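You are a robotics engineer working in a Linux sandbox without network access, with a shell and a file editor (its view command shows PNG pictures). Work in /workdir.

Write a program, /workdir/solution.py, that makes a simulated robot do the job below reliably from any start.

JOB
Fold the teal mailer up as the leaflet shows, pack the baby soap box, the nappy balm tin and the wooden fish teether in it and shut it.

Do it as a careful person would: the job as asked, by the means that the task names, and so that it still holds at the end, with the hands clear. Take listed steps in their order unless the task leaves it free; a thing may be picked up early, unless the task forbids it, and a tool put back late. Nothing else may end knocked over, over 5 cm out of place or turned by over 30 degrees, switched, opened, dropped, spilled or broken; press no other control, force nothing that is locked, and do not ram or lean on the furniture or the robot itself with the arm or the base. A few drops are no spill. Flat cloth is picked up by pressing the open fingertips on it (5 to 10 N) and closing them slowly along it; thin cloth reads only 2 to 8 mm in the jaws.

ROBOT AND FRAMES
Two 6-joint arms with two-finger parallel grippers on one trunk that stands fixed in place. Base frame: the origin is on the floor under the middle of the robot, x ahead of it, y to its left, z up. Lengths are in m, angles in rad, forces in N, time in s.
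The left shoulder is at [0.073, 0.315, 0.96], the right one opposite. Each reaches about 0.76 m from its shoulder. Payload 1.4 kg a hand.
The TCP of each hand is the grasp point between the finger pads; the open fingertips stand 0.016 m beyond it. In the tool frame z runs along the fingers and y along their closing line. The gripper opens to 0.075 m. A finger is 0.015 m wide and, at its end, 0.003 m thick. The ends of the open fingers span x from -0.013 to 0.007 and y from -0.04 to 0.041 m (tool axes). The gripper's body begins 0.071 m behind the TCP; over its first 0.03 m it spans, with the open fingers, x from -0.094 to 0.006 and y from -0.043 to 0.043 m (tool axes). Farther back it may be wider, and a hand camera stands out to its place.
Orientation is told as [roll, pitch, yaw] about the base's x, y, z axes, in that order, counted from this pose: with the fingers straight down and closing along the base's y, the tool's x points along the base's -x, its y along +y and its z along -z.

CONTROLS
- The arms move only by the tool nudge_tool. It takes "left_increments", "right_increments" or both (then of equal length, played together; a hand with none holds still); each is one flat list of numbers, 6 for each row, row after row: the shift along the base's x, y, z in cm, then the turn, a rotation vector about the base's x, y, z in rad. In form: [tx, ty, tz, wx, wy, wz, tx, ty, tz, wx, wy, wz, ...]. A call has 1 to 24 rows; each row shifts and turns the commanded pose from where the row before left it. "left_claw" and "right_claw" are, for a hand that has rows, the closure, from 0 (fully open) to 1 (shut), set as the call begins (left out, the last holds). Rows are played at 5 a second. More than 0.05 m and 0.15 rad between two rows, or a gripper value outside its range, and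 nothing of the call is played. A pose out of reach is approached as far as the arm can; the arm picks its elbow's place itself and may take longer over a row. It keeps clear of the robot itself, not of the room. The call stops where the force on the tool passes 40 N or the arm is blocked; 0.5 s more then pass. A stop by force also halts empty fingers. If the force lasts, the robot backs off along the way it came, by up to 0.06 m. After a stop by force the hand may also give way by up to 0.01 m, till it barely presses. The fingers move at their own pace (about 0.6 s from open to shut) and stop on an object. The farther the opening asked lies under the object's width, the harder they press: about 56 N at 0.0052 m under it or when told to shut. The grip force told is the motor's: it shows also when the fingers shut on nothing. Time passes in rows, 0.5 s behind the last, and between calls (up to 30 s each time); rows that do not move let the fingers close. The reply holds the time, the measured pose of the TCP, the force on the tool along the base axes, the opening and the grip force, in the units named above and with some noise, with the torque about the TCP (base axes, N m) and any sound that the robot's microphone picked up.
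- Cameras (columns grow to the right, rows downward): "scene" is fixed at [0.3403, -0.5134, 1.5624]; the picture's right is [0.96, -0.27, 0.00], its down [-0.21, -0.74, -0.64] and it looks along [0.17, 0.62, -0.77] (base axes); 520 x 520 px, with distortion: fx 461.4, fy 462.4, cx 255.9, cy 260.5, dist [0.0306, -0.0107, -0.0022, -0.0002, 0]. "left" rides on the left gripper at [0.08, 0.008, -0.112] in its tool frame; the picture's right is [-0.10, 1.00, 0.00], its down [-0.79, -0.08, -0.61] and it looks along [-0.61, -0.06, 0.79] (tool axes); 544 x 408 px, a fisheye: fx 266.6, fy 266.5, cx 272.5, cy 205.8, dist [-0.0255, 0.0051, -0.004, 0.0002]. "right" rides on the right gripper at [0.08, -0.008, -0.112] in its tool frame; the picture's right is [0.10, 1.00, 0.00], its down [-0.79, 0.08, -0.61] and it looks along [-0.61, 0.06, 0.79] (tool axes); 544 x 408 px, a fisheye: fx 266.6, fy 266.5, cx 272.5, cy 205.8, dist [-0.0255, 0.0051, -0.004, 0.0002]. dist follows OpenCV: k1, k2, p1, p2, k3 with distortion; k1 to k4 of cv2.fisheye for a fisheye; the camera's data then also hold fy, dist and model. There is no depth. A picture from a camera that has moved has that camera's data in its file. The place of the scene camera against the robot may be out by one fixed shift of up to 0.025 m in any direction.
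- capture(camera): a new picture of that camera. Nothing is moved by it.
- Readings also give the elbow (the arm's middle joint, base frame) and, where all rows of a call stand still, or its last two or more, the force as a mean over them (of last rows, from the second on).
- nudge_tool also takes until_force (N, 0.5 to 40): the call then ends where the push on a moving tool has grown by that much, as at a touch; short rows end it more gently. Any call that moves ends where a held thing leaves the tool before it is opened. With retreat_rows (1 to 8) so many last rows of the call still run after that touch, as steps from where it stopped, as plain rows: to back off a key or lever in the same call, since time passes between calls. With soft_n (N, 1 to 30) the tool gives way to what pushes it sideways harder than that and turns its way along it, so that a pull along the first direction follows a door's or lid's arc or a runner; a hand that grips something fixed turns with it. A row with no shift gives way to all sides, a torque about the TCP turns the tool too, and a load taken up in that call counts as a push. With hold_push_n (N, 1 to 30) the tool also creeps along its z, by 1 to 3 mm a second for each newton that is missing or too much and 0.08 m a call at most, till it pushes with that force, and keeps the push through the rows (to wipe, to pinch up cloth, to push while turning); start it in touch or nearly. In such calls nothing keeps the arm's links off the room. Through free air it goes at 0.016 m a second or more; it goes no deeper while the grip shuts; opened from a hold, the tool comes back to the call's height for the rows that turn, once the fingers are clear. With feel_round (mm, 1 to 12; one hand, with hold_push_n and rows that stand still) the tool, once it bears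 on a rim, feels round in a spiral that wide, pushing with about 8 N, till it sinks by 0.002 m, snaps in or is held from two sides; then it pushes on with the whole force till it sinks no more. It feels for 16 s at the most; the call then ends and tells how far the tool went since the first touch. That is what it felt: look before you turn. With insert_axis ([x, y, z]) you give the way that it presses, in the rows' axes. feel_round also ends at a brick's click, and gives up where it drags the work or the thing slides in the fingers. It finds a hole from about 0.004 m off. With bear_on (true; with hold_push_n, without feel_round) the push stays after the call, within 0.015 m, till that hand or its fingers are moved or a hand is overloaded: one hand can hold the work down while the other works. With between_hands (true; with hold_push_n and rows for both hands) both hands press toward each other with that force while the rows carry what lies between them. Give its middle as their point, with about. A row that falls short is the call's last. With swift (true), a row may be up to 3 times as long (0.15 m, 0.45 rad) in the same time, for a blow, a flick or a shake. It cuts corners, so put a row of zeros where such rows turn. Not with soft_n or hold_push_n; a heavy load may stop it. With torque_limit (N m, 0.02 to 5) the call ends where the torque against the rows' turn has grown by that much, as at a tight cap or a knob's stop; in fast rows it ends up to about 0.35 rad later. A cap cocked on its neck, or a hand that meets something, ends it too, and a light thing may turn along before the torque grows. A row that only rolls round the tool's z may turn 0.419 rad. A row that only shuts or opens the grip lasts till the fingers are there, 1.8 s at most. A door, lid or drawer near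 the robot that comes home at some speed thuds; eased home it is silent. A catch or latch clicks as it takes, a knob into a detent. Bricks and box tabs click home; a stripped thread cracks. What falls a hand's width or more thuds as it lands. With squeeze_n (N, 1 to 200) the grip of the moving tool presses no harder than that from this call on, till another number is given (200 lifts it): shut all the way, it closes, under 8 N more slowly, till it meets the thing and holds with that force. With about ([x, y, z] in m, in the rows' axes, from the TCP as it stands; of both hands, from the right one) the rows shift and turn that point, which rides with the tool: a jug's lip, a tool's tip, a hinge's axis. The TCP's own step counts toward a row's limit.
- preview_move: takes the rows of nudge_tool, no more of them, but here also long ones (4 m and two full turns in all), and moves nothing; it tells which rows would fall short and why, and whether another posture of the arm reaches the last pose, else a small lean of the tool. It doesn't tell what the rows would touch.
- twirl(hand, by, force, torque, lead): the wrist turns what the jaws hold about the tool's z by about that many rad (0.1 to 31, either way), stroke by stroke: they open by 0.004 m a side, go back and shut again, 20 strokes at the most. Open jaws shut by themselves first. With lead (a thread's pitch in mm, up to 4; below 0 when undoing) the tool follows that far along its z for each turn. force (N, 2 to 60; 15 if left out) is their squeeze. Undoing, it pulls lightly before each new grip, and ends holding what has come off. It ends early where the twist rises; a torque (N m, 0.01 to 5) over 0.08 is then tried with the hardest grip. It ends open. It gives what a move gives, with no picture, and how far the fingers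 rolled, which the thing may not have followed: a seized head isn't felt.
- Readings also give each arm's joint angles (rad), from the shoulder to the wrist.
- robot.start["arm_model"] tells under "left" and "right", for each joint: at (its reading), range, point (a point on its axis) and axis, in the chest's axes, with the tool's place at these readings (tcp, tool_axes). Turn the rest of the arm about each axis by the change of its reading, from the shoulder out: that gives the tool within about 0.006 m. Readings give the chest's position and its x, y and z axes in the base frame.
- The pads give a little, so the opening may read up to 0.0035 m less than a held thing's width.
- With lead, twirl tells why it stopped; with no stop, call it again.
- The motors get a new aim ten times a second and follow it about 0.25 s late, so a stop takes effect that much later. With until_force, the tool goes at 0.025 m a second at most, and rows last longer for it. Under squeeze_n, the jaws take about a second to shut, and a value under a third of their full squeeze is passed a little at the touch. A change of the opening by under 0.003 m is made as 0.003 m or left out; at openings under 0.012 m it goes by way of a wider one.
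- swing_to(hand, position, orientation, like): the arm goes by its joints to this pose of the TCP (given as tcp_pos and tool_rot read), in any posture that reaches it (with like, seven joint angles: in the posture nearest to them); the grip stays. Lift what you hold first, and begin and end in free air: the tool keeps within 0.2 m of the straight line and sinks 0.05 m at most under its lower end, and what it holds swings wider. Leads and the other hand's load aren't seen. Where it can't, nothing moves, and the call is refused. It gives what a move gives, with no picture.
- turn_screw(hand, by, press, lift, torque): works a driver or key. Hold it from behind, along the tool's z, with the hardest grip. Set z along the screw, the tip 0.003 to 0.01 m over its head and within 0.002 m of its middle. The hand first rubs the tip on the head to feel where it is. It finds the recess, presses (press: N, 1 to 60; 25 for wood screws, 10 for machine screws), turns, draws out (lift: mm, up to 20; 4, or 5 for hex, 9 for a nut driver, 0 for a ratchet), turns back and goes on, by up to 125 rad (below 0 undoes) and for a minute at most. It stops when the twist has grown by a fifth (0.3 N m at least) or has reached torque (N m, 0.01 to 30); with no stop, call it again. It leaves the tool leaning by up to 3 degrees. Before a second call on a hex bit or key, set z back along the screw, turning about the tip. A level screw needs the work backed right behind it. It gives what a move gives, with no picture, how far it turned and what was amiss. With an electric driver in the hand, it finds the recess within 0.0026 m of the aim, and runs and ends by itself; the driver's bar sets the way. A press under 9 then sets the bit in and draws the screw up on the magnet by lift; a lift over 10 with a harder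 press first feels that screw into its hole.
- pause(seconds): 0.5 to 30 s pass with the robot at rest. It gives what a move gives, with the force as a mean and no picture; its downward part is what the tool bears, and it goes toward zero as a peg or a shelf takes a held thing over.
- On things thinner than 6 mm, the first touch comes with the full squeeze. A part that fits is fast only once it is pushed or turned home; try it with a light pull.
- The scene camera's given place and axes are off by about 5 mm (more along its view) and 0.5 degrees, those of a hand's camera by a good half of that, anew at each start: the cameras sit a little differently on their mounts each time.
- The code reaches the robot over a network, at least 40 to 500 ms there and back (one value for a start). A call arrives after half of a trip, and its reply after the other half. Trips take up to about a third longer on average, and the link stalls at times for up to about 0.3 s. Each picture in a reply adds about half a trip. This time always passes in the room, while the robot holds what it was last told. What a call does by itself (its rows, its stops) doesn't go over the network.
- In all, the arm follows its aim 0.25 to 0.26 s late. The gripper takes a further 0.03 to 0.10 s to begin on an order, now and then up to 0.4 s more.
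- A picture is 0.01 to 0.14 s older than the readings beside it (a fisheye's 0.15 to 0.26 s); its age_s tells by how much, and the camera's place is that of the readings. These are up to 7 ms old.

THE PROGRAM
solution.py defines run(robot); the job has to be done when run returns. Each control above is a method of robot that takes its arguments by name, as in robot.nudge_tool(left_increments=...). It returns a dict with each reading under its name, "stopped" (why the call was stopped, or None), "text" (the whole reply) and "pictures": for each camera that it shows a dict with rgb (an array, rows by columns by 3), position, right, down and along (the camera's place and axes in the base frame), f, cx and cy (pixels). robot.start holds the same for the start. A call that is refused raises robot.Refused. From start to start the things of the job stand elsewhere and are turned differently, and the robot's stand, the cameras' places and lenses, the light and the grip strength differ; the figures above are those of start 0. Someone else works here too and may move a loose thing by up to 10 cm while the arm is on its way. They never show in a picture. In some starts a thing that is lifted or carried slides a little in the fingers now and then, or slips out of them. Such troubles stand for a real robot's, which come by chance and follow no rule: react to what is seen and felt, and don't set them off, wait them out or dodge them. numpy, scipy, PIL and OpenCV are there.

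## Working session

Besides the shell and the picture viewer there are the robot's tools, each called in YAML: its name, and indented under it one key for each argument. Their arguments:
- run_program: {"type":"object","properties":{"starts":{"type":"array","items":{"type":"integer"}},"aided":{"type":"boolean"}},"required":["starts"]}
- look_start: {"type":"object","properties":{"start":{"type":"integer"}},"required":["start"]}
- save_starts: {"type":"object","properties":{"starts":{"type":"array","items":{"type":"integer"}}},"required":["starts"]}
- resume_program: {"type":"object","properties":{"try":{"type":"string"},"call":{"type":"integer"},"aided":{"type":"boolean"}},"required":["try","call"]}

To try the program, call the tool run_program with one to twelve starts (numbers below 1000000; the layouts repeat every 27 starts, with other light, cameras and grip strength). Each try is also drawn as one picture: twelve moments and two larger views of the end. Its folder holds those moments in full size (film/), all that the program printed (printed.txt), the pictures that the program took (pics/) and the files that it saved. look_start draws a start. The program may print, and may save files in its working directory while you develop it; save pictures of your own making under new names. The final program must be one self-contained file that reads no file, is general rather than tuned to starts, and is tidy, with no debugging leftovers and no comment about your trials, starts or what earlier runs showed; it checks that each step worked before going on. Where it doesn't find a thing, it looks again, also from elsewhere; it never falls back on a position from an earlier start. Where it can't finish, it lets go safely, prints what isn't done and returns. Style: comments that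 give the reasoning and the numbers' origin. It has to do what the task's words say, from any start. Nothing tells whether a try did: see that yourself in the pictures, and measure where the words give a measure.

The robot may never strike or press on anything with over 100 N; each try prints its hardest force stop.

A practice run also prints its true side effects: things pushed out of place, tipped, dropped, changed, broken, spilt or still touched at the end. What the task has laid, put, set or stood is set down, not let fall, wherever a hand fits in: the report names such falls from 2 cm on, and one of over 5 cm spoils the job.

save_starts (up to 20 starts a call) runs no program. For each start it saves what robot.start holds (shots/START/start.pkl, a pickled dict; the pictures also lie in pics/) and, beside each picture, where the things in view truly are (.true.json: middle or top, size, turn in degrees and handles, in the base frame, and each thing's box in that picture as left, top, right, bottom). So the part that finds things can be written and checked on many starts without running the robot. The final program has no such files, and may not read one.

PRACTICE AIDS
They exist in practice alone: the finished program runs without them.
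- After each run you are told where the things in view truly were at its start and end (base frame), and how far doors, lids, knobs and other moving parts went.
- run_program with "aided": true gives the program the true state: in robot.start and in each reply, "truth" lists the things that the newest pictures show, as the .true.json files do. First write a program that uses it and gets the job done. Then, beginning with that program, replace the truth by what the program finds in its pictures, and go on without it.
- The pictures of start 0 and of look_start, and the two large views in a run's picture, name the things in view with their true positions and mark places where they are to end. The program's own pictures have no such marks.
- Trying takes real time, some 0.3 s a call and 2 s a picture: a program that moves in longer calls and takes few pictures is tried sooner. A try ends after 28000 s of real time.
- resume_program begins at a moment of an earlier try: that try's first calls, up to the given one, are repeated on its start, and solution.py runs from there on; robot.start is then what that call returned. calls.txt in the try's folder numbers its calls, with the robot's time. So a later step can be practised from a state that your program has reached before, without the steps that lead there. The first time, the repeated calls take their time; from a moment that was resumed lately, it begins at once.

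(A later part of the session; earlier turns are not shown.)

```bash
cd /workdir && wc -l src/*.py && cat src/p0_head.py src/p1_mailer.py src/p2_arm.py
```

```text
  141 src/dev.py
  115 src/p0_head.py
  109 src/p1_mailer.py
  101 src/p2_arm.py
  237 src/p3_view.py
   77 src/p3b_things.py
   56 src/p3c_calibration.py
  271 src/p4_hand.py
  266 src/p5_table.py
  290 src/p6_fold.py
   86 src/p7_pack.py
  147 src/p8_close.py
   57 src/p9_run.py
    2 src/x_all.py
   23 src/x_cal.py
    3 src/x_r.py
   13 src/x_t.py
 1994 total
"""Fold the teal mailer, pack the soap box, the balm tin and the fish teether, and shut it.

Lengths are in mm, angles in degrees (joints in rad) and forces in N. The mailer's frame has its
origin on the table under the middle of the floor panel, u to the right, v towards the lid, z up.
Every move is written for the right hand; the left hand plays its mirror image.

The arms read several degrees off and give way by some mm a newton. So they are first calibrated on
the flat blank, the mailer is measured again before each fold, and a push is commanded as a place
plus the force wanted there.
"""
import re

import cv2
import numpy as np
from scipy.spatial.transform import Rotation

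TABLE = 740.0  # usual table height; what is left over goes into the arms' calibration


class Failed(Exception):
    """A step did not have the effect that it should."""


# ---------------------------------------------------------------------------------- geometry

def spin(axis, rad):
    x, y, z = axis
    c, s = np.cos(rad), np.sin(rad)
    k = 1 - c
    return np.array([[c + x * x * k, x * y * k - z * s, x * z * k + y * s],
                     [y * x * k + z * s, c + y * y * k, y * z * k - x * s],
                     [z * x * k - y * s, z * y * k + x * s, c + z * z * k]])


def rx(a):
    return spin((1, 0, 0), np.radians(a))


def ry(a):
    return spin((0, 1, 0), np.radians(a))


def rz(a):
    return spin((0, 0, 1), np.radians(a))


def from_vector(w):
    return Rotation.from_rotvec(np.array(w, float)).as_matrix()


def turn_between(A, B):
    """Rotation vector that takes the pose A to the pose B."""
    return Rotation.from_matrix(B[:3, :3] @ A[:3, :3].T).as_rotvec()


def at(p=(0, 0, 0), R=np.eye(3)):
    M = np.eye(4)
    M[:3, :3], M[:3, 3] = R, p
    return M


def about(p, R):
    """The turn R about the point p."""
    return at(p - R @ np.array(p, float), R)


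def inverse(M):
    return at(-M[:3, :3].T @ M[:3, 3], M[:3, :3].T)


def apply(M, points):
    return np.asarray(points, float) @ M[:3, :3].T + M[:3, 3]


def shift(M, *d):
    return at(M[:3, 3] + d, M[:3, :3])


def backed(M, d):
    """The hand's pose M drawn back along its fingers."""
    return M @ at((0, 0, -d))


def blend(A, B, t):
    return at(A[:3, 3] + t * (B - A)[:3, 3], from_vector(t * turn_between(A, B)) @ A[:3, :3])


def on_table(x, y, yaw):
    return at((x, y, TABLE), rz(yaw))


def yaw_of(M):
    return np.degrees(np.arctan2(M[1, 0], M[0, 0]))


def wrap(a):
    return (a + 180) % 360 - 180


def norm(v):
    return float(np.linalg.norm(v))


def attitude(camera, back=0, side=0):
    """Fingers down and the hand's camera towards the azimuth `camera` (-90 is the robot's side).

    `back` leans the hand's body towards its camera, `side` a quarter turn to the left of that.
    """
    return rz(camera) @ rx(-side) @ ry(back) @ np.diag([1.0, -1.0, -1.0])


def pose(point, *lean):
    return at(point, attitude(*lean))


# -------------------------------------------------------------------------------- the mailer

HALF = 1.4  # half the card's thickness; the creases lie in its middle


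def cutting_plan():
    """Panels as name: (parent, point on the crease, its axis, outline, the outline's cut edges).

    The sizes are those of the flat blank, measured in rectified pictures. A positive angle folds
    a panel the way that the leaflet shows.
    """
    def both(half):
        return half + [(-u, v) for u, v in half[::-1]]

    plan = {
        'floor': (None, (0, 0), (1, 0), both([(103.3, -54), (103.3, 54)]), []),
        'front': ('floor', (0, -54), (-1, 0), both([(11.5, -112.6), (99.8, -112.6), (99.8, -54)]),
                  [0, 4]),
        'back': ('floor', (0, 54), (1, 0), both([(99.8, 54), (99.8, 111.9)]), []),
        'lid': ('back', (0, 111.9), (1, 0), both([(92.3, 111.9), (92.3, 216.6)]), []),
        'tuck': ('lid', (0, 216.6), (1, 0),
                 both([(88.5, 216.6), (86.5, 254), (82, 264), (72, 269.7)]), range(7)),
    }
    ear = [(99.8, 57), (146, 57), (150.3, 61), (150.3, 94.3), (126.3, 109.1), (99.8, 110.6)]
    wing = [(92.3, 113.5), (100, 115), (110, 120), (122, 131), (133, 145.3), (141, 159),
            (141, 194), (92.3, 210.2)]
    for s, side in ((1, ' right'), (-1, ' left')):
        for name, parent, outline, cuts in (
                ('front ear', 'front', [(u, -v) for u, v in ear], range(5)),
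                ('back ear', 'back', ear, range(5)),
                ('outer', 'floor', [(103.3, -56.1), (161.4, -56.1), (161.4, 56.1), (103.3, 56.1)],
                 [0, 2]),
                ('top', 'outer' + side, [(161.4, -52), (168.1, -52), (168.1, 52), (161.4, 52)], []),
                ('inner', 'top' + side,
                 [(168.1, -52.1), (224.9, -49.1), (224.9, 49.1), (168.1, 52.1)], range(3)),
                ('wing', 'lid', wing, range(7))):
            plan[name + side] = (parent, (s * outline[0][0], 0), (0, -s),
                                 [(s * u, v) for u, v in outline], cuts)
    return {name: (parent, np.r_[point, 0.0], np.r_[axis, 0.0], np.array(outline, float), cuts)
            for name, (parent, point, axis, outline, cuts) in plan.items()}


PANELS = cutting_plan()
NAMES = list(PANELS)
MIDDLE = (0, 45, 0)  # the flat blank's centre of area
OUTLINE = np.vstack([np.c_[p[3], np.zeros(len(p[3]))] for p in PANELS.values()])


def panel(name, *angles):
    """A panel's frame, given the angles of the creases from the floor out to it."""
    if name == 'floor':
        return at((0, 0, HALF))
    parent, point, axis = PANELS[name][:3]
    return panel(parent, *angles[:-1]) @ about(point, spin(axis, np.radians(angles[-1])))


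def panel_frames(angles):
    """For each panel, the transform from the flat blank's coordinates to the mailer's frame."""
    frames = {'floor': at((0, 0, HALF))}
    for name in NAMES[1:]:
        parent, point, axis = PANELS[name][:3]
        frames[name] = frames[parent] @ about(point, spin(axis, np.radians(angles.get(name, 0))))
    return frames


def carried_by(hinge):
    """Which panels move when this crease is folded."""
    moved = {hinge}
    for name in NAMES:
        if PANELS[name][0] in moved:
            moved.add(name)
    return np.array([name in moved for name in NAMES])


def edge_samples():
    """A point every 5 mm round each panel: its panel, place, outward normal, and if it is cut."""
    rows = []
    for k, (_, _, _, outline, cuts) in enumerate(PANELS.values()):
        for i, (a, b) in enumerate(zip(outline, np.roll(outline, -1, 0))):
            out = np.array([b[1] - a[1], a[0] - b[0]]) / norm(b - a)
            out *= np.sign(out @ (a - outline.mean(0)))
            n = max(1, int(norm(b - a) / 5))
            rows += [(k, np.r_[a + (b - a) * (j + 0.5) / n, 0], np.r_[out, 0], i in cuts)
                     for j in range(n)]
    return [np.array(column) for column in zip(*rows)]


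EDGE_PANEL, EDGE_POINT, EDGE_OUT, EDGE_CUT = edge_samples()


def crosses(frames, eye, points, skip=None):
    """For each point, how far along the sight line from `eye` the first panel is (1 = the point)."""
    first = np.full(len(points), np.inf)
    for k, M in enumerate(frames):
        back = inverse(M)
        o = apply(back, eye)
        d = apply(back, points) - o
        t = -o[2] / np.where(np.abs(d[:, 2]) < 1e-9, 1e-9, d[:, 2])
        outline = PANELS[NAMES[k]][3]
        side = np.roll(outline, -1, 0) - outline
        rel = (o[:2] + t[:, None] * d[:, :2])[:, None] - outline
        area = side[:, 0] * rel[..., 1] - side[:, 1] * rel[..., 0]
        hit = (t > 0) & ((area >= 0).all(1) | (area <= 0).all(1))
        if skip is not None:
            hit &= skip != k
        first = np.where(hit, np.minimum(first, t), first)
    return first


# ---------------------------------------------------------------------------------- the arms

JOINTS = [0, 1, 3, 4, 5, 6]  # the third of the seven readings belongs to no real joint
TIP = at((2, 0, 16.5))       # the fingertips' middle in the tool frame
# Newton metres for a radian between a joint's aim and its motor, and radians that a newton metre
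# bends behind the motor: found by pushing on the table.
STIFFNESS = np.array([300, 400, 350, 16, 15, 11.0])
FLEX = np.array([0.001, 0.0011, 0.0011, 0.005, 0.005, 0.005])


class Arm:
    """Kinematics of one arm, from its joints to the fingertips, and the errors of its readings."""

    def __init__(self, start, name):
        model = start['arm_model'][name]
        chest = at(1000 * np.array(start['chest position']))
        self.zero = np.array(model['at'])[JOINTS]
        self.limits = np.array(model['range'])[JOINTS]
        self.points = apply(chest, 1000 * np.array(model['point'])[JOINTS])
        self.axes = np.array(model['axis'], float)[JOINTS]
        self.axes /= np.linalg.norm(self.axes, axis=1, keepdims=True)
        tool = Rotation.from_matrix(np.array(model['tool_axes']).T).as_matrix()
        self.tool = chest @ at(1000 * np.array(model['tcp']), tool) @ TIP
        self.errors = USUAL_ERRORS.copy()
        # With all joints at zero the arm stands upright, which shows its link lengths.
        M, p, axes = self.forward(np.zeros(6))
        wrist, forearm = np.r_[p[5, 0], p[4, 1:]], p[3] - p[2]
        self.sense = np.sign(axes[0, 2])
        self.shoulder = np.array([p[1, 0] - p[0, 0], p[1, 2]])
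        self.links = p[2, 2] - p[1, 2], np.hypot(forearm[0], forearm[2]), wrist[2] - p[3, 2]
        self.crank = np.arctan2(forearm[0], forearm[2])
        self.wrist = apply(inverse(M), wrist)

    def forward(self, q):
        """The fingertips' pose, and a point on each joint's axis with its direction."""
        R, p, points, axes = np.eye(3), np.zeros(3), [], []
        for point, axis, angle in zip(self.points, self.axes, q - self.zero):
            points.append(R @ point + p)
            axes.append(R @ axis)
            R = R @ spin(axis, angle)
            p = points[-1] - R @ point
        return at(p, R) @ self.tool, np.array(points), np.array(axes)

    def solve(self, M):
        """Joints for the pose M, and the margin to the nearest limit (below 0: out of reach)."""
        upper, fore, last = self.links
        wrist = apply(M, self.wrist)
        out = wrist[:2] - self.points[0, :2]
        azimuth = np.arctan2(out[1], out[0])
        R = spin((0, 0, 1), -azimuth) @ M[:3, :3]
        z = R[:, 2]
        pitch = np.arctan2(z[0], z[2]) % (2 * np.pi)
        aim = np.array([norm(out) - last * np.sin(pitch), wrist[2] - last * np.cos(pitch)])
        aim -= self.shoulder
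        bend = np.arccos(np.clip((aim @ aim - upper ** 2 - fore ** 2) / (2 * upper * fore), -1, 1))
        lift = np.arctan2(*aim) - np.arctan2(fore * np.sin(bend), upper + fore * np.cos(bend))
        elbow = bend - self.crank
        x = np.array([np.cos(pitch), 0, -np.sin(pitch)])
        roll = np.arctan2(np.cross(x, R[:, 0]) @ z, x @ R[:, 0])
        q = np.array([self.sense * azimuth, lift, elbow, pitch - lift - elbow,
                      np.arccos(np.clip(self.sense * z[1], -1, 1)), self.sense * roll])
        slack = np.minimum(q - self.limits[:, 0], self.limits[:, 1] - q).min()
        return q, min(slack, (upper + fore - norm(aim)) / 125)

    def levers(self, q):
        """Metres that the fingertips move for a radian of each joint."""
        M, points, axes = self.forward(q)
        return np.cross(axes, M[:3, 3] - points) / 1000

    def weights(self, q):
        """Gravity's torque on each joint; rough masses will do, as the calibration scales it."""
        M, p, axes = self.forward(q)
        centres = np.array([(p[1] + p[2]) / 2, (p[2] + p[3]) / 2, p[4], p[5],
                            apply(M, (-46, 0, -100))])
        loads = np.outer([1.4, 1.0, 0.45, 0.4, 0.6], [0, 0, -0.0098])
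        return np.array([axes[i] @ np.cross(centres - p[i], loads)[max(i - 1, 0):].sum(0)
                         for i in range(6)])

    def misreading(self, q):
        return self.errors[OFFSETS] + self.errors[BENDING] * self.weights(q)

    def stand(self):
        """How the arm's foot truly stands against its drawing."""
        return shift(about(self.points[0], from_vector([*self.errors[TILT], 0])), *self.errors[FOOT])

    def truly(self, q):
        """The fingertips' true pose when the joints read q."""
        return self.stand() @ self.forward(q + self.misreading(q))[0]

    def camera(self):
        """The camera's true pose against its drawing."""
        return at(self.errors[LENS], from_vector(self.errors[GAZE]))


# An arm's errors: its camera's place (mm) and aim, its foot's place (mm) and tilt, each joint's
# zero, and its bending (rad for a newton metre); with their means and spreads on such arms.
LENS, GAZE, FOOT, TILT, OFFSETS, BENDING = np.split(np.arange(23), [3, 6, 9, 11, 17])
USUAL_ERRORS = np.r_[np.zeros(10), -0.015, 0, 0.008, -0.004, 0, 0, 0,
                     0, 0.0004, 0.0009, 0.0063, 0.009, 0]
ERROR_SPREAD = np.r_[[3] * 3, [0.005] * 3, 8, 5, 3, 0.005, 0.01, [0.012] * 3, [0.04] * 3,
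                     1e-5, 0.0003, 0.0003, 0.001, 0.002, 1e-5]
```

```bash
cd /workdir && cat src/p3_view.py src/p4_hand.py
```

```text
# ------------------------------------------------------------------------------------ seeing

def block(xs, ys, zs):
    return np.array([(x, y, z) for x in xs for y in ys for z in zs], float)


def hand_parts(opening):
    """Convex parts of a hand in the fingertips' frame, after the sizes given for the gripper."""
    profile = [(3, 0), (-4, 0), (-44, -44), (-96, -70), (3, -40), (3, -80), (-96, -80)]
    parts = [np.array([(x, s * (opening / 2 + t), z) for x, z in profile for t in (0, 2 - 0.31 * z)])
             for s in (1, -1)]
    parts.append(block((-96, 8), np.linspace(-52, 52, 7), (-76, -98, -120)))
    parts.append(block((-78, -14), (-32, 0, 32), (-110, -160, -210)))
    return parts


class View:
    """One picture with the camera's pose, its tealness, and where the robot is in the way."""

    def __init__(self, picture, pose):
        self.lens, self.pose, self.rgb = picture, pose, picture['rgb']
        soft = cv2.GaussianBlur(self.rgb.astype(np.float32), (0, 0), 0.7)
        # Green and blue over red, against the brightness: card reads about 0.5, in shadow too,
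        # and wood, the things and the robot read 0 or less.
        self.teal = (soft[..., 1:].mean(-1) - soft[..., 0]) / (soft.mean(-1) + 12)
        self.clear = np.zeros(self.teal.shape, np.uint8)
        self.clear[3:-3, 3:-3] = 1
        if picture['model'] == 'fisheye':  # its picture ends in a circle
            rows, columns = np.indices(self.teal.shape)
            self.clear[np.hypot(columns - picture['cx'], rows - picture['cy']) > 262] = 0

    def project(self, points):
        x, y, z = np.moveaxis(apply(inverse(self.pose), points), -1, 0)
        lens, k = self.lens, self.lens['dist']
        if lens['model'] == 'fisheye':
            r = np.hypot(x, y) + 1e-9
            t = np.minimum(np.arctan2(r, z), 1.5)
            scale = t * np.polyval([k[3], k[2], k[1], k[0], 1], t * t) / r
        else:
            z = np.maximum(z, 1)
            scale = np.polyval([k[1], k[0], 1], np.minimum((x * x + y * y) / (z * z), 1)) / z
        return np.stack([lens['f'] * x * scale + lens['cx'], lens['fy'] * y * scale + lens['cy']], -1)

    def hide(self, part):
        if apply(inverse(self.pose), part)[:, 2].max() > 20:
            hull = cv2.convexHull(np.int32(np.clip(self.project(part), -2000, 2000)))
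            cv2.fillConvexPoly(self.clear, hull, 0)
            cv2.polylines(self.clear, [hull], True, 0, 7)

    @staticmethod
    def sample(image, pixels):
        pixels = np.float32(pixels)
        return cv2.remap(image, pixels[..., 0], pixels[..., 1], cv2.INTER_LINEAR)

    def rectify(self, image, plane, size, step):
        """`image` seen square on to the plane z = 0 of a frame, rows along its y."""
        u, v = np.meshgrid(*[(np.arange(n) - (n - 1) / 2) * step for n in size])
        return self.sample(image, self.project(apply(plane, np.stack([u, v, 0 * u], -1))))


class Fit:
    """The folded mailer laid over one picture by its edges, where teal ends.

    The unknowns are the mailer's place on the table, a small error of the camera's pose, and the
    creases named in `spreads`; each is tied to its first guess by its spread.
    """

    def __init__(self, view, box, angles, spreads, slide, camera=(1.5, 0.35)):
        self.view, self.guess, self.hinges = view, (box, angles), list(spreads)
        self.spread = np.r_[slide, slide, slide / 2.5, [camera[0]] * 3, [camera[1]] * 3,
                            list(spreads.values())]
        self.x = np.zeros(len(self.spread))
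        for doubt in (1, 0.8, 0.6, 0.4, 0.25, 0.15, 0.08, 0.04, 0.02):
            self.improve(doubt)
        self.faults = self.stray_pixels(self.place()) / 25 + (~self.matched).sum()
        self.score = 0.3 * self.matched.sum() - self.faults

    def place(self):
        x, (box, angles) = self.x, self.guess
        self.box = shift(box @ at(R=rz(x[2])), x[0], x[1], 0)
        self.angles = {**angles, **{h: angles.get(h, 0) + d for h, d in zip(self.hinges, x[9:])}}
        # Moving the mailer about the camera is the same as moving the camera the other way.
        self.error = shift(about(self.view.pose[:3, 3], from_vector(np.radians(x[6:9]))), *x[3:6])
        return np.array([self.error @ self.box @ M for M in panel_frames(self.angles).values()])

    def edges(self, frames):
        """The edge samples that the camera should see, with their pixels and outward normals."""
        view, eye, M = self.view, self.view.pose[:3, 3], frames[EDGE_PANEL]
        points = np.einsum('nij,nj->ni', M[:, :3, :3], EDGE_POINT) + M[:, :3, 3]
        out, face = np.einsum('nij,nj->ni', M[:, :3, :3], EDGE_OUT), M[:, :3, 2]
        sight = points - eye
        range_ = np.linalg.norm(sight, axis=1)
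        sight /= range_[:, None]
        facing = (face * sight).sum(1)
        across = np.cross(np.cross(face, out), sight)
        across /= np.linalg.norm(across, axis=1, keepdims=True) + 1e-9
        across *= np.sign((across * out).sum(1))[:, None]
        # A cut edge is brown, so teal ends at the near face; a crease is teal all round.
        points += HALF * np.where(EDGE_CUT[:, None], -np.sign(facing)[:, None] * face, across)
        pixel = range_ / view.lens['f']
        seen = crosses(frames, eye, points, EDGE_PANEL) > 1 - 4 / range_
        alone = np.isinf(crosses(frames, eye, points + across * (2 + 3 * pixel)[:, None]))
        brown = EDGE_CUT & (-(out * sight).sum(1) * 2 * HALF > 1.5 * pixel)
        brown &= crosses(frames, eye, points + 3 * out, EDGE_PANEL) > 1 + 4 / range_
        pixels = view.project(points)
        free = view.sample(view.clear, pixels[None])[0] > 0
        use = np.flatnonzero(seen & (alone | brown) & free & (np.abs(facing) > 0.07))
        points, pixels = points[use], pixels[use]
        slope = np.stack([view.project(points + e) - pixels for e in np.eye(3)], -1)
        along = np.einsum('nij,nj->ni', slope, np.cross(face, out)[use])
        normals = along[:, ::-1] * [1, -1] / (np.linalg.norm(along, axis=1, keepdims=True) + 1e-9)
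        gain = np.einsum('ni,nij->nj', normals, slope)
        sign = np.sign((gain * across[use]).sum(1))[:, None]
        return EDGE_PANEL[use], points, pixels, normals * sign, gain * sign

    def improve(self, doubt):
        frames = self.place()
        self.panels, points, pixels, normals, gain = self.edges(frames)
        self.matched, self.doubt = np.zeros(len(points), bool), np.diag(self.spread ** 2)
        if len(points) < 5:
            return

        def swing(axis, point):
            return np.radians((gain * np.cross(axis, points - point)).sum(1))

        columns = [gain[:, 0], gain[:, 1], swing((0, 0, 1), self.box[:3, 3]), *gain.T]
        columns += [swing(axis, self.view.pose[:3, 3]) for axis in np.eye(3)]
        for hinge in self.hinges:
            M, (_, point, axis, _, _) = frames[NAMES.index(hinge)], PANELS[hinge]
            columns.append(swing(M[:3, :3] @ axis, apply(M, point)) * carried_by(hinge)[self.panels])
        J = np.array(columns).T

        # Seek each edge along its normal, as far as the doubt that is left could have moved it.
        reach = np.clip(doubt * np.linalg.norm(J * self.spread, axis=1), 1.5, 25)
        steps = np.arange(-int(2 * reach.max()) - 2, int(2 * reach.max()) + 2.1, 0.5)
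        line = pixels[:, None] + steps[:, None] * normals[:, None]
        teal, clear = self.view.sample(self.view.teal, line), self.view.sample(self.view.clear, line)
        teal = np.clip(teal, -0.1, 0.5)
        drop = (teal[:, :-6] - teal[:, 6:]) * (teal[:, :-6] > 0.15) * clear[:, :-6] * clear[:, 6:]
        steps = steps[3:-3]
        best = np.argmax(drop * np.exp(-0.5 * (steps / reach[:, None]) ** 2), 1)
        near = drop * (np.abs(steps - steps[best, None]) <= 2)
        found = near.max(1) > 0.15
        miss = (near ** 2 @ steps) / ((near ** 2).sum(1) + 1e-9)

        # Neighbouring samples err together, so four of them count as one with a pixel's error.
        left, prior = miss, np.diag(self.spread ** -2.0)
        for width in (1, 0.6, 0.4):
            weight = found / (1 + (left / (1 + width * reach)) ** 2) ** 2 / (4 + reach ** 2)
            inform = J.T @ (J * weight[:, None]) + prior
            step = np.linalg.solve(inform, J.T @ (weight * miss) - prior @ self.x)
            left = miss - J @ step
        self.x = self.x + step
        self.matched = found & (np.abs(left) < 1.5)
        self.doubt, self.pixels = np.linalg.inv(inform), pixels

    def stray_pixels(self, frames):
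        """How many pixels are teal without card to explain them, or the other way round."""
        M = frames[EDGE_PANEL]
        pixels = self.view.project(np.einsum('nij,nj->ni', M[:, :3, :3], EDGE_POINT) + M[:, :3, 3])
        card = np.zeros_like(self.view.clear)
        for k in range(len(NAMES)):
            cv2.fillPoly(card, [np.int32(16 * np.clip(pixels[EDGE_PANEL == k], -2000, 2000))], 1, shift=4)
        wrong = (card ^ (self.view.teal > 0.12)) & self.view.clear
        return int(cv2.morphologyEx(wrong, cv2.MORPH_OPEN, np.ones((4, 4), np.uint8)).sum())

    def good(self, share):
        return self.matched.sum() >= max(40, share * len(self.matched))

    def support(self, name):
        """How many edge samples that turn with this crease were found, and how many were due."""
        mine = carried_by(name)[self.panels]
        return int(self.matched[mine].sum()), int(mine.sum())


def likely_places(view, box, angles):
    """Where else the mailer may stand: the places at which most of its faces fall on teal."""
    frames = np.array(list(panel_frames(angles).values()))[EDGE_PANEL[::2]]
    inside = (EDGE_POINT - 5 * EDGE_OUT)[::2]
    points = np.einsum('nij,nj->ni', frames[:, :3, :3], inside) + frames[:, :3, 3]
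    vote = np.float32(np.where(view.teal > 0.15, 1, -2) * (view.clear > 0))
    moves = block(range(-120, 121, 10), range(-120, 121, 10), [0])
    best = []
    for turn in range(-40, 41, 8):
        M = box @ at(R=rz(turn))
        scores = view.sample(vote, view.project(apply(M, points) + moves[:, None])).sum(1)
        best.append((scores.max(), shift(M, *moves[scores.argmax()])))
    return [M for _, M in sorted(best, key=lambda hit: -hit[0])[:3]]


def measure(view, box, angles, spreads, slide):
    """The best fit from several first guesses, since one fit finds only edges that are near."""
    def better(fit, others):
        other = max(others, key=lambda other: other.score)
        return other if other.score > fit.score + 9 and other.faults < fit.faults - 6 else fit

    def refolded(fit):
        for hinge in 2 * sorted(spreads, key=NAMES.index):
            found, due = fit.support(hinge)
            if spreads[hinge] > 4 and fit.faults > 12 and (due - found > max(5, due / 4) or due < 8):
                fits = [Fit(view, fit.box, {**fit.angles, hinge: guess}, spreads, slide)
                        for guess in range(-45, 100, 18)]
                # No crease comes to rest much beyond a right angle.
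                fit = better(fit, [other for other in fits if other.angles[hinge] < 105] or [fit])
        return fit

    first = Fit(view, box, angles, spreads, slide)
    fit = refolded(first)
    if not (first.good(0.7) or fit.good(0.8)):
        moved = max((Fit(view, M, angles, spreads, 8) for M in likely_places(view, box, angles)),
                    key=lambda other: other.score)
        fit = better(fit, [refolded(moved)])
    return fit


def find_blank(view):
    """The flat blank's rough pose: its shape is slid and turned over the rectified table."""
    step, half = 6.0, 47  # the blank reaches 250 mm from its middle
    centre, size = (480, 50), (2 * half + 121,) * 2
    plane = at((*centre, TABLE + 2 * HALF))
    teal = view.rectify(view.teal, plane, size, step)
    vote = np.where(teal > 0.15, 1, -1) * (view.rectify(view.clear, plane, size, step) > 0)
    best = (-np.inf,)
    for yaw in range(0, 360, 4):
        shape = np.zeros((2 * half + 1,) * 2, np.uint8)
        for panel in PANELS.values():
            corners = (panel[3] - MIDDLE[:2]) @ rz(yaw)[:2, :2].T / step + half
            cv2.fillPoly(shape, [np.int32(corners * 16)], 1, shift=4)
        template = 2.0 * shape - cv2.dilate(shape, np.ones((9, 9), np.uint8))
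        scores = cv2.matchTemplate(np.float32(vote), np.float32(template), cv2.TM_CCORR)
        _, score, _, corner = cv2.minMaxLoc(scores)
        if score > best[0]:
            middle = centre + (np.array(corner) + half - (size[0] - 1) / 2) * step
            best = score, on_table(*middle, yaw) @ inverse(at(MIDDLE))
    return best[1]


# ------------------------------------------------------------------------------------ moving

FREE = np.zeros(3)
ROW = (30, 0.125)  # mm and rad in one row, safely under the robot's limits
HOME = on_table(400, 0, -90)  # where both arms reach all of the mailer
REST = pose((330, -40, 200), -90, 5)  # beside it, out of the other arm's way


class Hand:
    """One hand. Poses are its fingertips', in the mailer's frame, mirrored for the left hand."""

    def __init__(self, rig, name):
        self.rig, self.name, self.side = rig, name, ' ' + name
        self.arm = Arm(rig.robot.start, name)
        self.flip = np.diag([1.0 if name == 'right' else -1.0, 1, 1, 1])
        self.sag = np.zeros(3)  # how far the arm comes to rest from its command
        self.jaws = 75          # the opening last asked for
        self.restart()

    def restart(self):
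        """Take the measured pose as the command, as the robot does after a stop."""
        self.command, self.aim, self.push = self.read(), self.place(), FREE

    def read(self):
        reply = self.rig.reply
        R = Rotation.from_euler('xyz', reply[self.name + '_tool_rot']).as_matrix()
        return at(1000 * np.array(reply[self.name + '_tcp_pos']), R @ np.diag([-1.0, 1, -1]))

    def joints(self):
        return self.arm.solve(self.read() @ TIP)[0]

    def load(self):
        reply = self.rig.reply
        return np.array(reply.get(self.name + '_mean force', reply[self.name + '_wrist_force']))

    def place(self):
        """Where the fingertips truly are, in the base frame."""
        q, load = self.joints(), self.load()
        load = load * np.clip(norm(load) / 3 - 1, 0, 1)  # the first 3 N are joint friction
        return self.arm.truly(q + FLEX * (self.arm.levers(q) @ load))

    def axes(self):
        return (self.rig.box @ self.flip)[:3, :3]

    def to_base(self, M):
        return self.rig.box @ self.flip @ M @ np.diag([1, self.flip[0, 0], 1, 1])

    def to_own(self, M):
        return self.flip @ inverse(self.rig.box) @ M @ np.diag([1, self.flip[0, 0], 1, 1])

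    def fixed(self, M):
        """The pose that M would be with the mailer at HOME."""
        return self.flip @ inverse(self.rig.box) @ HOME @ self.flip @ M

    def goal(self):
        return self.to_own(self.aim)

    def tip(self):
        return self.to_own(self.place())[:3, 3]

    def force(self):
        return self.axes().T @ self.load()

    def opening(self):
        return 1000 * self.rig.reply[self.name + '_opening']

    def margin(self, *poses):
        """The least room that these poses leave to the joints' limits and the robot's trunk."""
        room = []
        for M in map(self.to_base, poses):
            corners = apply(M, [(78, 0, -128), (-46, 0, -206), (-92, 0, -96)])
            trunk = np.maximum(corners[:, 0] - 190, corners[:, 2] - 920).min()
            room += [self.arm.solve(inverse(self.arm.stand()) @ M)[1], trunk / 125]
        return min(room)

    def order(self, M, push):
        """The command that brings the fingertips to M (base frame) while they push with `push`.

        At the end of its reach, the hand leans towards the shoulder as far as it has to.
        """
        x, y, _ = M[:3, 3] - self.arm.points[0]
        across = np.array([y, -x, 0]) / np.hypot(x, y)
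        for lean in np.radians(range(0, 15)):
            leant = about(M[:3, 3], spin(across, lean)) @ M
            true = self.arm.solve(inverse(self.arm.stand()) @ leant)[0]
            q = true - self.arm.misreading(true - self.arm.misreading(true))
            q += (1 / STIFFNESS + FLEX) * (self.arm.levers(q) @ push)
            q[-1] = np.clip(q[-1], *self.arm.limits[-1] + (0.03, -0.03))
            command = shift(self.arm.forward(q)[0], *-self.sag)
            miss = norm((self.arm.stand() @ self.arm.forward(true)[0] - M)[:3, 3])
            if self.arm.solve(command)[1] > 0.01 and miss < 10:
                return command @ inverse(TIP)
        raise Failed('a pose is out of the reach of the %s arm' % self.name)

    def plan(self, keys, step):
        """Commands through the keys, each a pose or a (pose, force), `step` mm apart."""
        rows = []
        for key in keys:
            M, push = key if isinstance(key, tuple) else (key, FREE)
            M, push, A = self.to_base(M), self.axes() @ push, self.aim
            n = int(np.ceil(max(1, norm((M - A)[:3, 3]) / step, norm(push - self.push) / 5,
                                norm(turn_between(A, M)) / min(0.12, 0.012 * step))))
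            rows += [self.order(blend(A, M, t), self.push + t * (push - self.push))
                     for t in np.arange(1, n + 1) / n]
            self.aim, self.push = M, push
        return rows

    def move(self, *keys, step=10, jaws=None, **options):
        self.rig.play({self: self.plan(keys, step)}, {self: jaws}, **options)

    def travel(self, *keys, jaws=None):
        """A quick move through free air, which also shows how far the arm sags."""
        self.move(*keys, step=35, jaws=jaws)
        self.sag = self.sag + 0.3 * ((self.read() - self.command)[:3, 3] - self.sag)

    def arc(self, M):
        """The way to M by even joint turns, which stays within reach, kept from dipping."""
        a, b = self.arm.solve(self.aim)[0], self.arm.solve(self.to_base(M))[0]
        n, floor = int(np.abs(b - a).max() / 0.3) + 1, min(self.goal()[2, 3], M[2, 3])
        keys = [self.to_own(self.arm.forward(a + (b - a) * i / n)[0]) for i in range(1, n)]
        return [shift(K, 0, 0, max(0, floor - K[2, 3])) for K in keys] + [M]

    def fly(self, M, jaws=None):
        self.travel(*self.arc(M), jaws=jaws)

    def rise(self, z):
        if self.goal()[2, 3] < z:
            self.move(shift(self.goal(), 0, 0, z - self.goal()[2, 3]), step=20)

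    def lower(self, z):
        """Go straight down to the height z in short steps; stay where something bears the hand."""
        while self.goal()[2, 3] > z + 0.1:
            self.move(shift(self.goal(), 0, 0, -min(11, self.goal()[2, 3] - z)))
            if self.force()[2] > 8:
                return self.relax()

    def rest(self):
        if norm((self.goal() - self.fixed(REST))[:3, 3]) > 20:
            self.rise(130)
            self.fly(self.fixed(REST))

    def grip(self, jaws, **options):
        self.rig.play({self: [self.command]}, {self: jaws}, **options)

    def holds_card(self):
        return self.jaws == 0 and 1.2 < self.opening() < 5

    def pinch(self, what):
        self.grip(0)
        if not self.holds_card():
            raise Failed('the %s hand missed the %s' % (self.name, what))

    def relax(self):
        """Stop pushing, and stay where the fingertips are."""
        self.aim, self.push = self.place(), FREE
        self.move(self.goal())

    def withdraw(self, jaws, distance):
        if self.push.any():
            self.relax()
        self.grip(jaws)
        self.move(backed(self.goal(), distance), step=12)

    def press_on(self, M, press):
        """Hold the card down with shut fingertips."""
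        self.rise(M[2, 3] + 30)
        self.fly(shift(M, 0, 0, 30), jaws=0)
        self.touch(M, press)

    def touch(self, M, press):
        """Step down until the fingers bear near M, press there, and return the pose of the touch."""
        self.move(shift(M, 0, 0, 5))
        idle = min(2, self.force()[2])
        for z in np.arange(2, -14, -2.5):
            self.move(shift(M, 0, 0, z))
            if self.force()[2] > max(7, idle + 6):  # clear of the joints' friction
                break
        M = at(self.tip(), M[:3, :3])
        self.aim, self.push = self.to_base(M), -self.load()
        self.move((M, (0, 0, -press)))
        return M

    def follow(self, M, push, most=14):
        """Go to M against a crease; return the push that should make up for the lag, and the lag."""
        self.move((M, push), step=8)
        lag = M[:3, 3] - self.tip()
        levers = self.arm.levers(self.joints()) @ self.axes()
        give = 1000 * levers.T @ (levers * (1 / STIFFNESS + FLEX)[:, None])
        push = push + 0.8 * np.linalg.solve(give + np.eye(3), lag)
        return push * min(1, most / (norm(push) + 1e-9)), norm(lag)

    def parts(self, own_camera):
        """The arm as convex parts in the base frame, for masking it in pictures."""
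        M, parts = self.place(), hand_parts(self.opening())
        if own_camera:
            return [apply(M, part) for part in parts]
        parts.append(block((-20, 98), (-22, 22), (-108, -150)))
        cube, joints = block(*[(-42, 42)] * 3), self.arm.forward(self.joints())[1]
        return ([apply(M, part) for part in parts]
                + [np.vstack([a + cube, b + cube]) for a, b in zip(joints[1:], joints[2:])])


class Rig:
    """The robot's two hands and cameras, and what is known of the mailer."""

    def __init__(self, robot):
        self.robot, self.reply = robot, robot.start
        self.box, self.angles = HOME, {}
        self.left, self.right = self.hands = Hand(self, 'left'), Hand(self, 'right')
        self.soap, self.fish, self.tin = self.things = things_to_pack()
        self.calibration = Calibration(self.hands)
        self.carried, self.heard = None, ''

    def other(self, hand):
        return self.left if hand is self.right else self.right

    def call(self, control, **arguments):
        try:
            self.reply = getattr(self.robot, control)(**arguments)
        except self.robot.Refused as refusal:
            raise Failed('the robot refused a move: %s' % refusal)
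        self.heard += ' '.join(re.findall(r'heard: (.*)', self.reply['text']))

    def play(self, paths, jaws, **options):
        """Send the hands' commands as rows of increments, 24 at a time."""
        paths = {hand: list(path) for hand, path in paths.items()}
        while any(paths.values()):
            arguments, sent = {}, {}
            for hand, path in paths.items():
                sent[hand] = rows = [hand.command]
                while path and len(rows) <= 24:
                    A, B = rows[-1], path[0]
                    size = max(norm((B - A)[:3, 3]) / ROW[0], norm(turn_between(A, B)) / ROW[1])
                    rows.append(path.pop(0) if size <= 1 else blend(A, B, 1 / np.ceil(size)))
            for hand, rows in sent.items():
                rows += rows[-1:] * (max(map(len, sent.values())) - len(rows))
                arguments[hand.name + '_increments'] = [
                    float(x) for A, B in zip(rows, rows[1:])
                    for x in np.r_[(B - A)[:3, 3] / 10, turn_between(A, B)]]
                if jaws.get(hand) is not None:
                    hand.jaws = jaws[hand]
                    arguments[hand.name + '_claw'] = float(1 - np.clip(hand.jaws, 0, 75) / 75)
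            self.call('nudge_tool', **arguments, **options)
            for hand, rows in sent.items():
                hand.command = rows[-1]
            text = self.reply['text']
            if 'held thing left' in text and not self.carried:
                # Card sliding out of the fingers stops both arms; take up the rest of the rows.
                row = int(re.search(r'stopped in row (\d+)', text).group(1))
                for hand in self.hands:
                    paths[hand] = sent.get(hand, [hand.command] * (row + 1))[row:] + paths.get(hand, [])
                    hand.command = hand.read()
            elif self.reply['stopped'] or 'short' in text:
                for hand in self.hands:
                    hand.restart()
                raise Failed('a move was stopped (%s)' % (self.reply['stopped'] or 'it fell short'))

    def view(self, hand):
        """A picture from this hand at rest, its camera placed by the arm's calibration."""
        self.call('pause', seconds=0.5)  # the picture is up to 0.26 s older than the readings
        picture = self.robot.capture(camera=hand.name)['pictures'][hand.name]
        axes = Rotation.from_matrix(np.c_[picture['right'], picture['down'], picture['along']])
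        hand.mount = inverse(hand.read() @ TIP) @ at(1000 * np.array(picture['position']),
                                                     axes.as_matrix())
        view = View(picture, hand.place() @ hand.mount @ hand.arm.camera())
        for other in self.hands:
            for part in other.parts(other is hand):
                view.hide(part)
        return view
```

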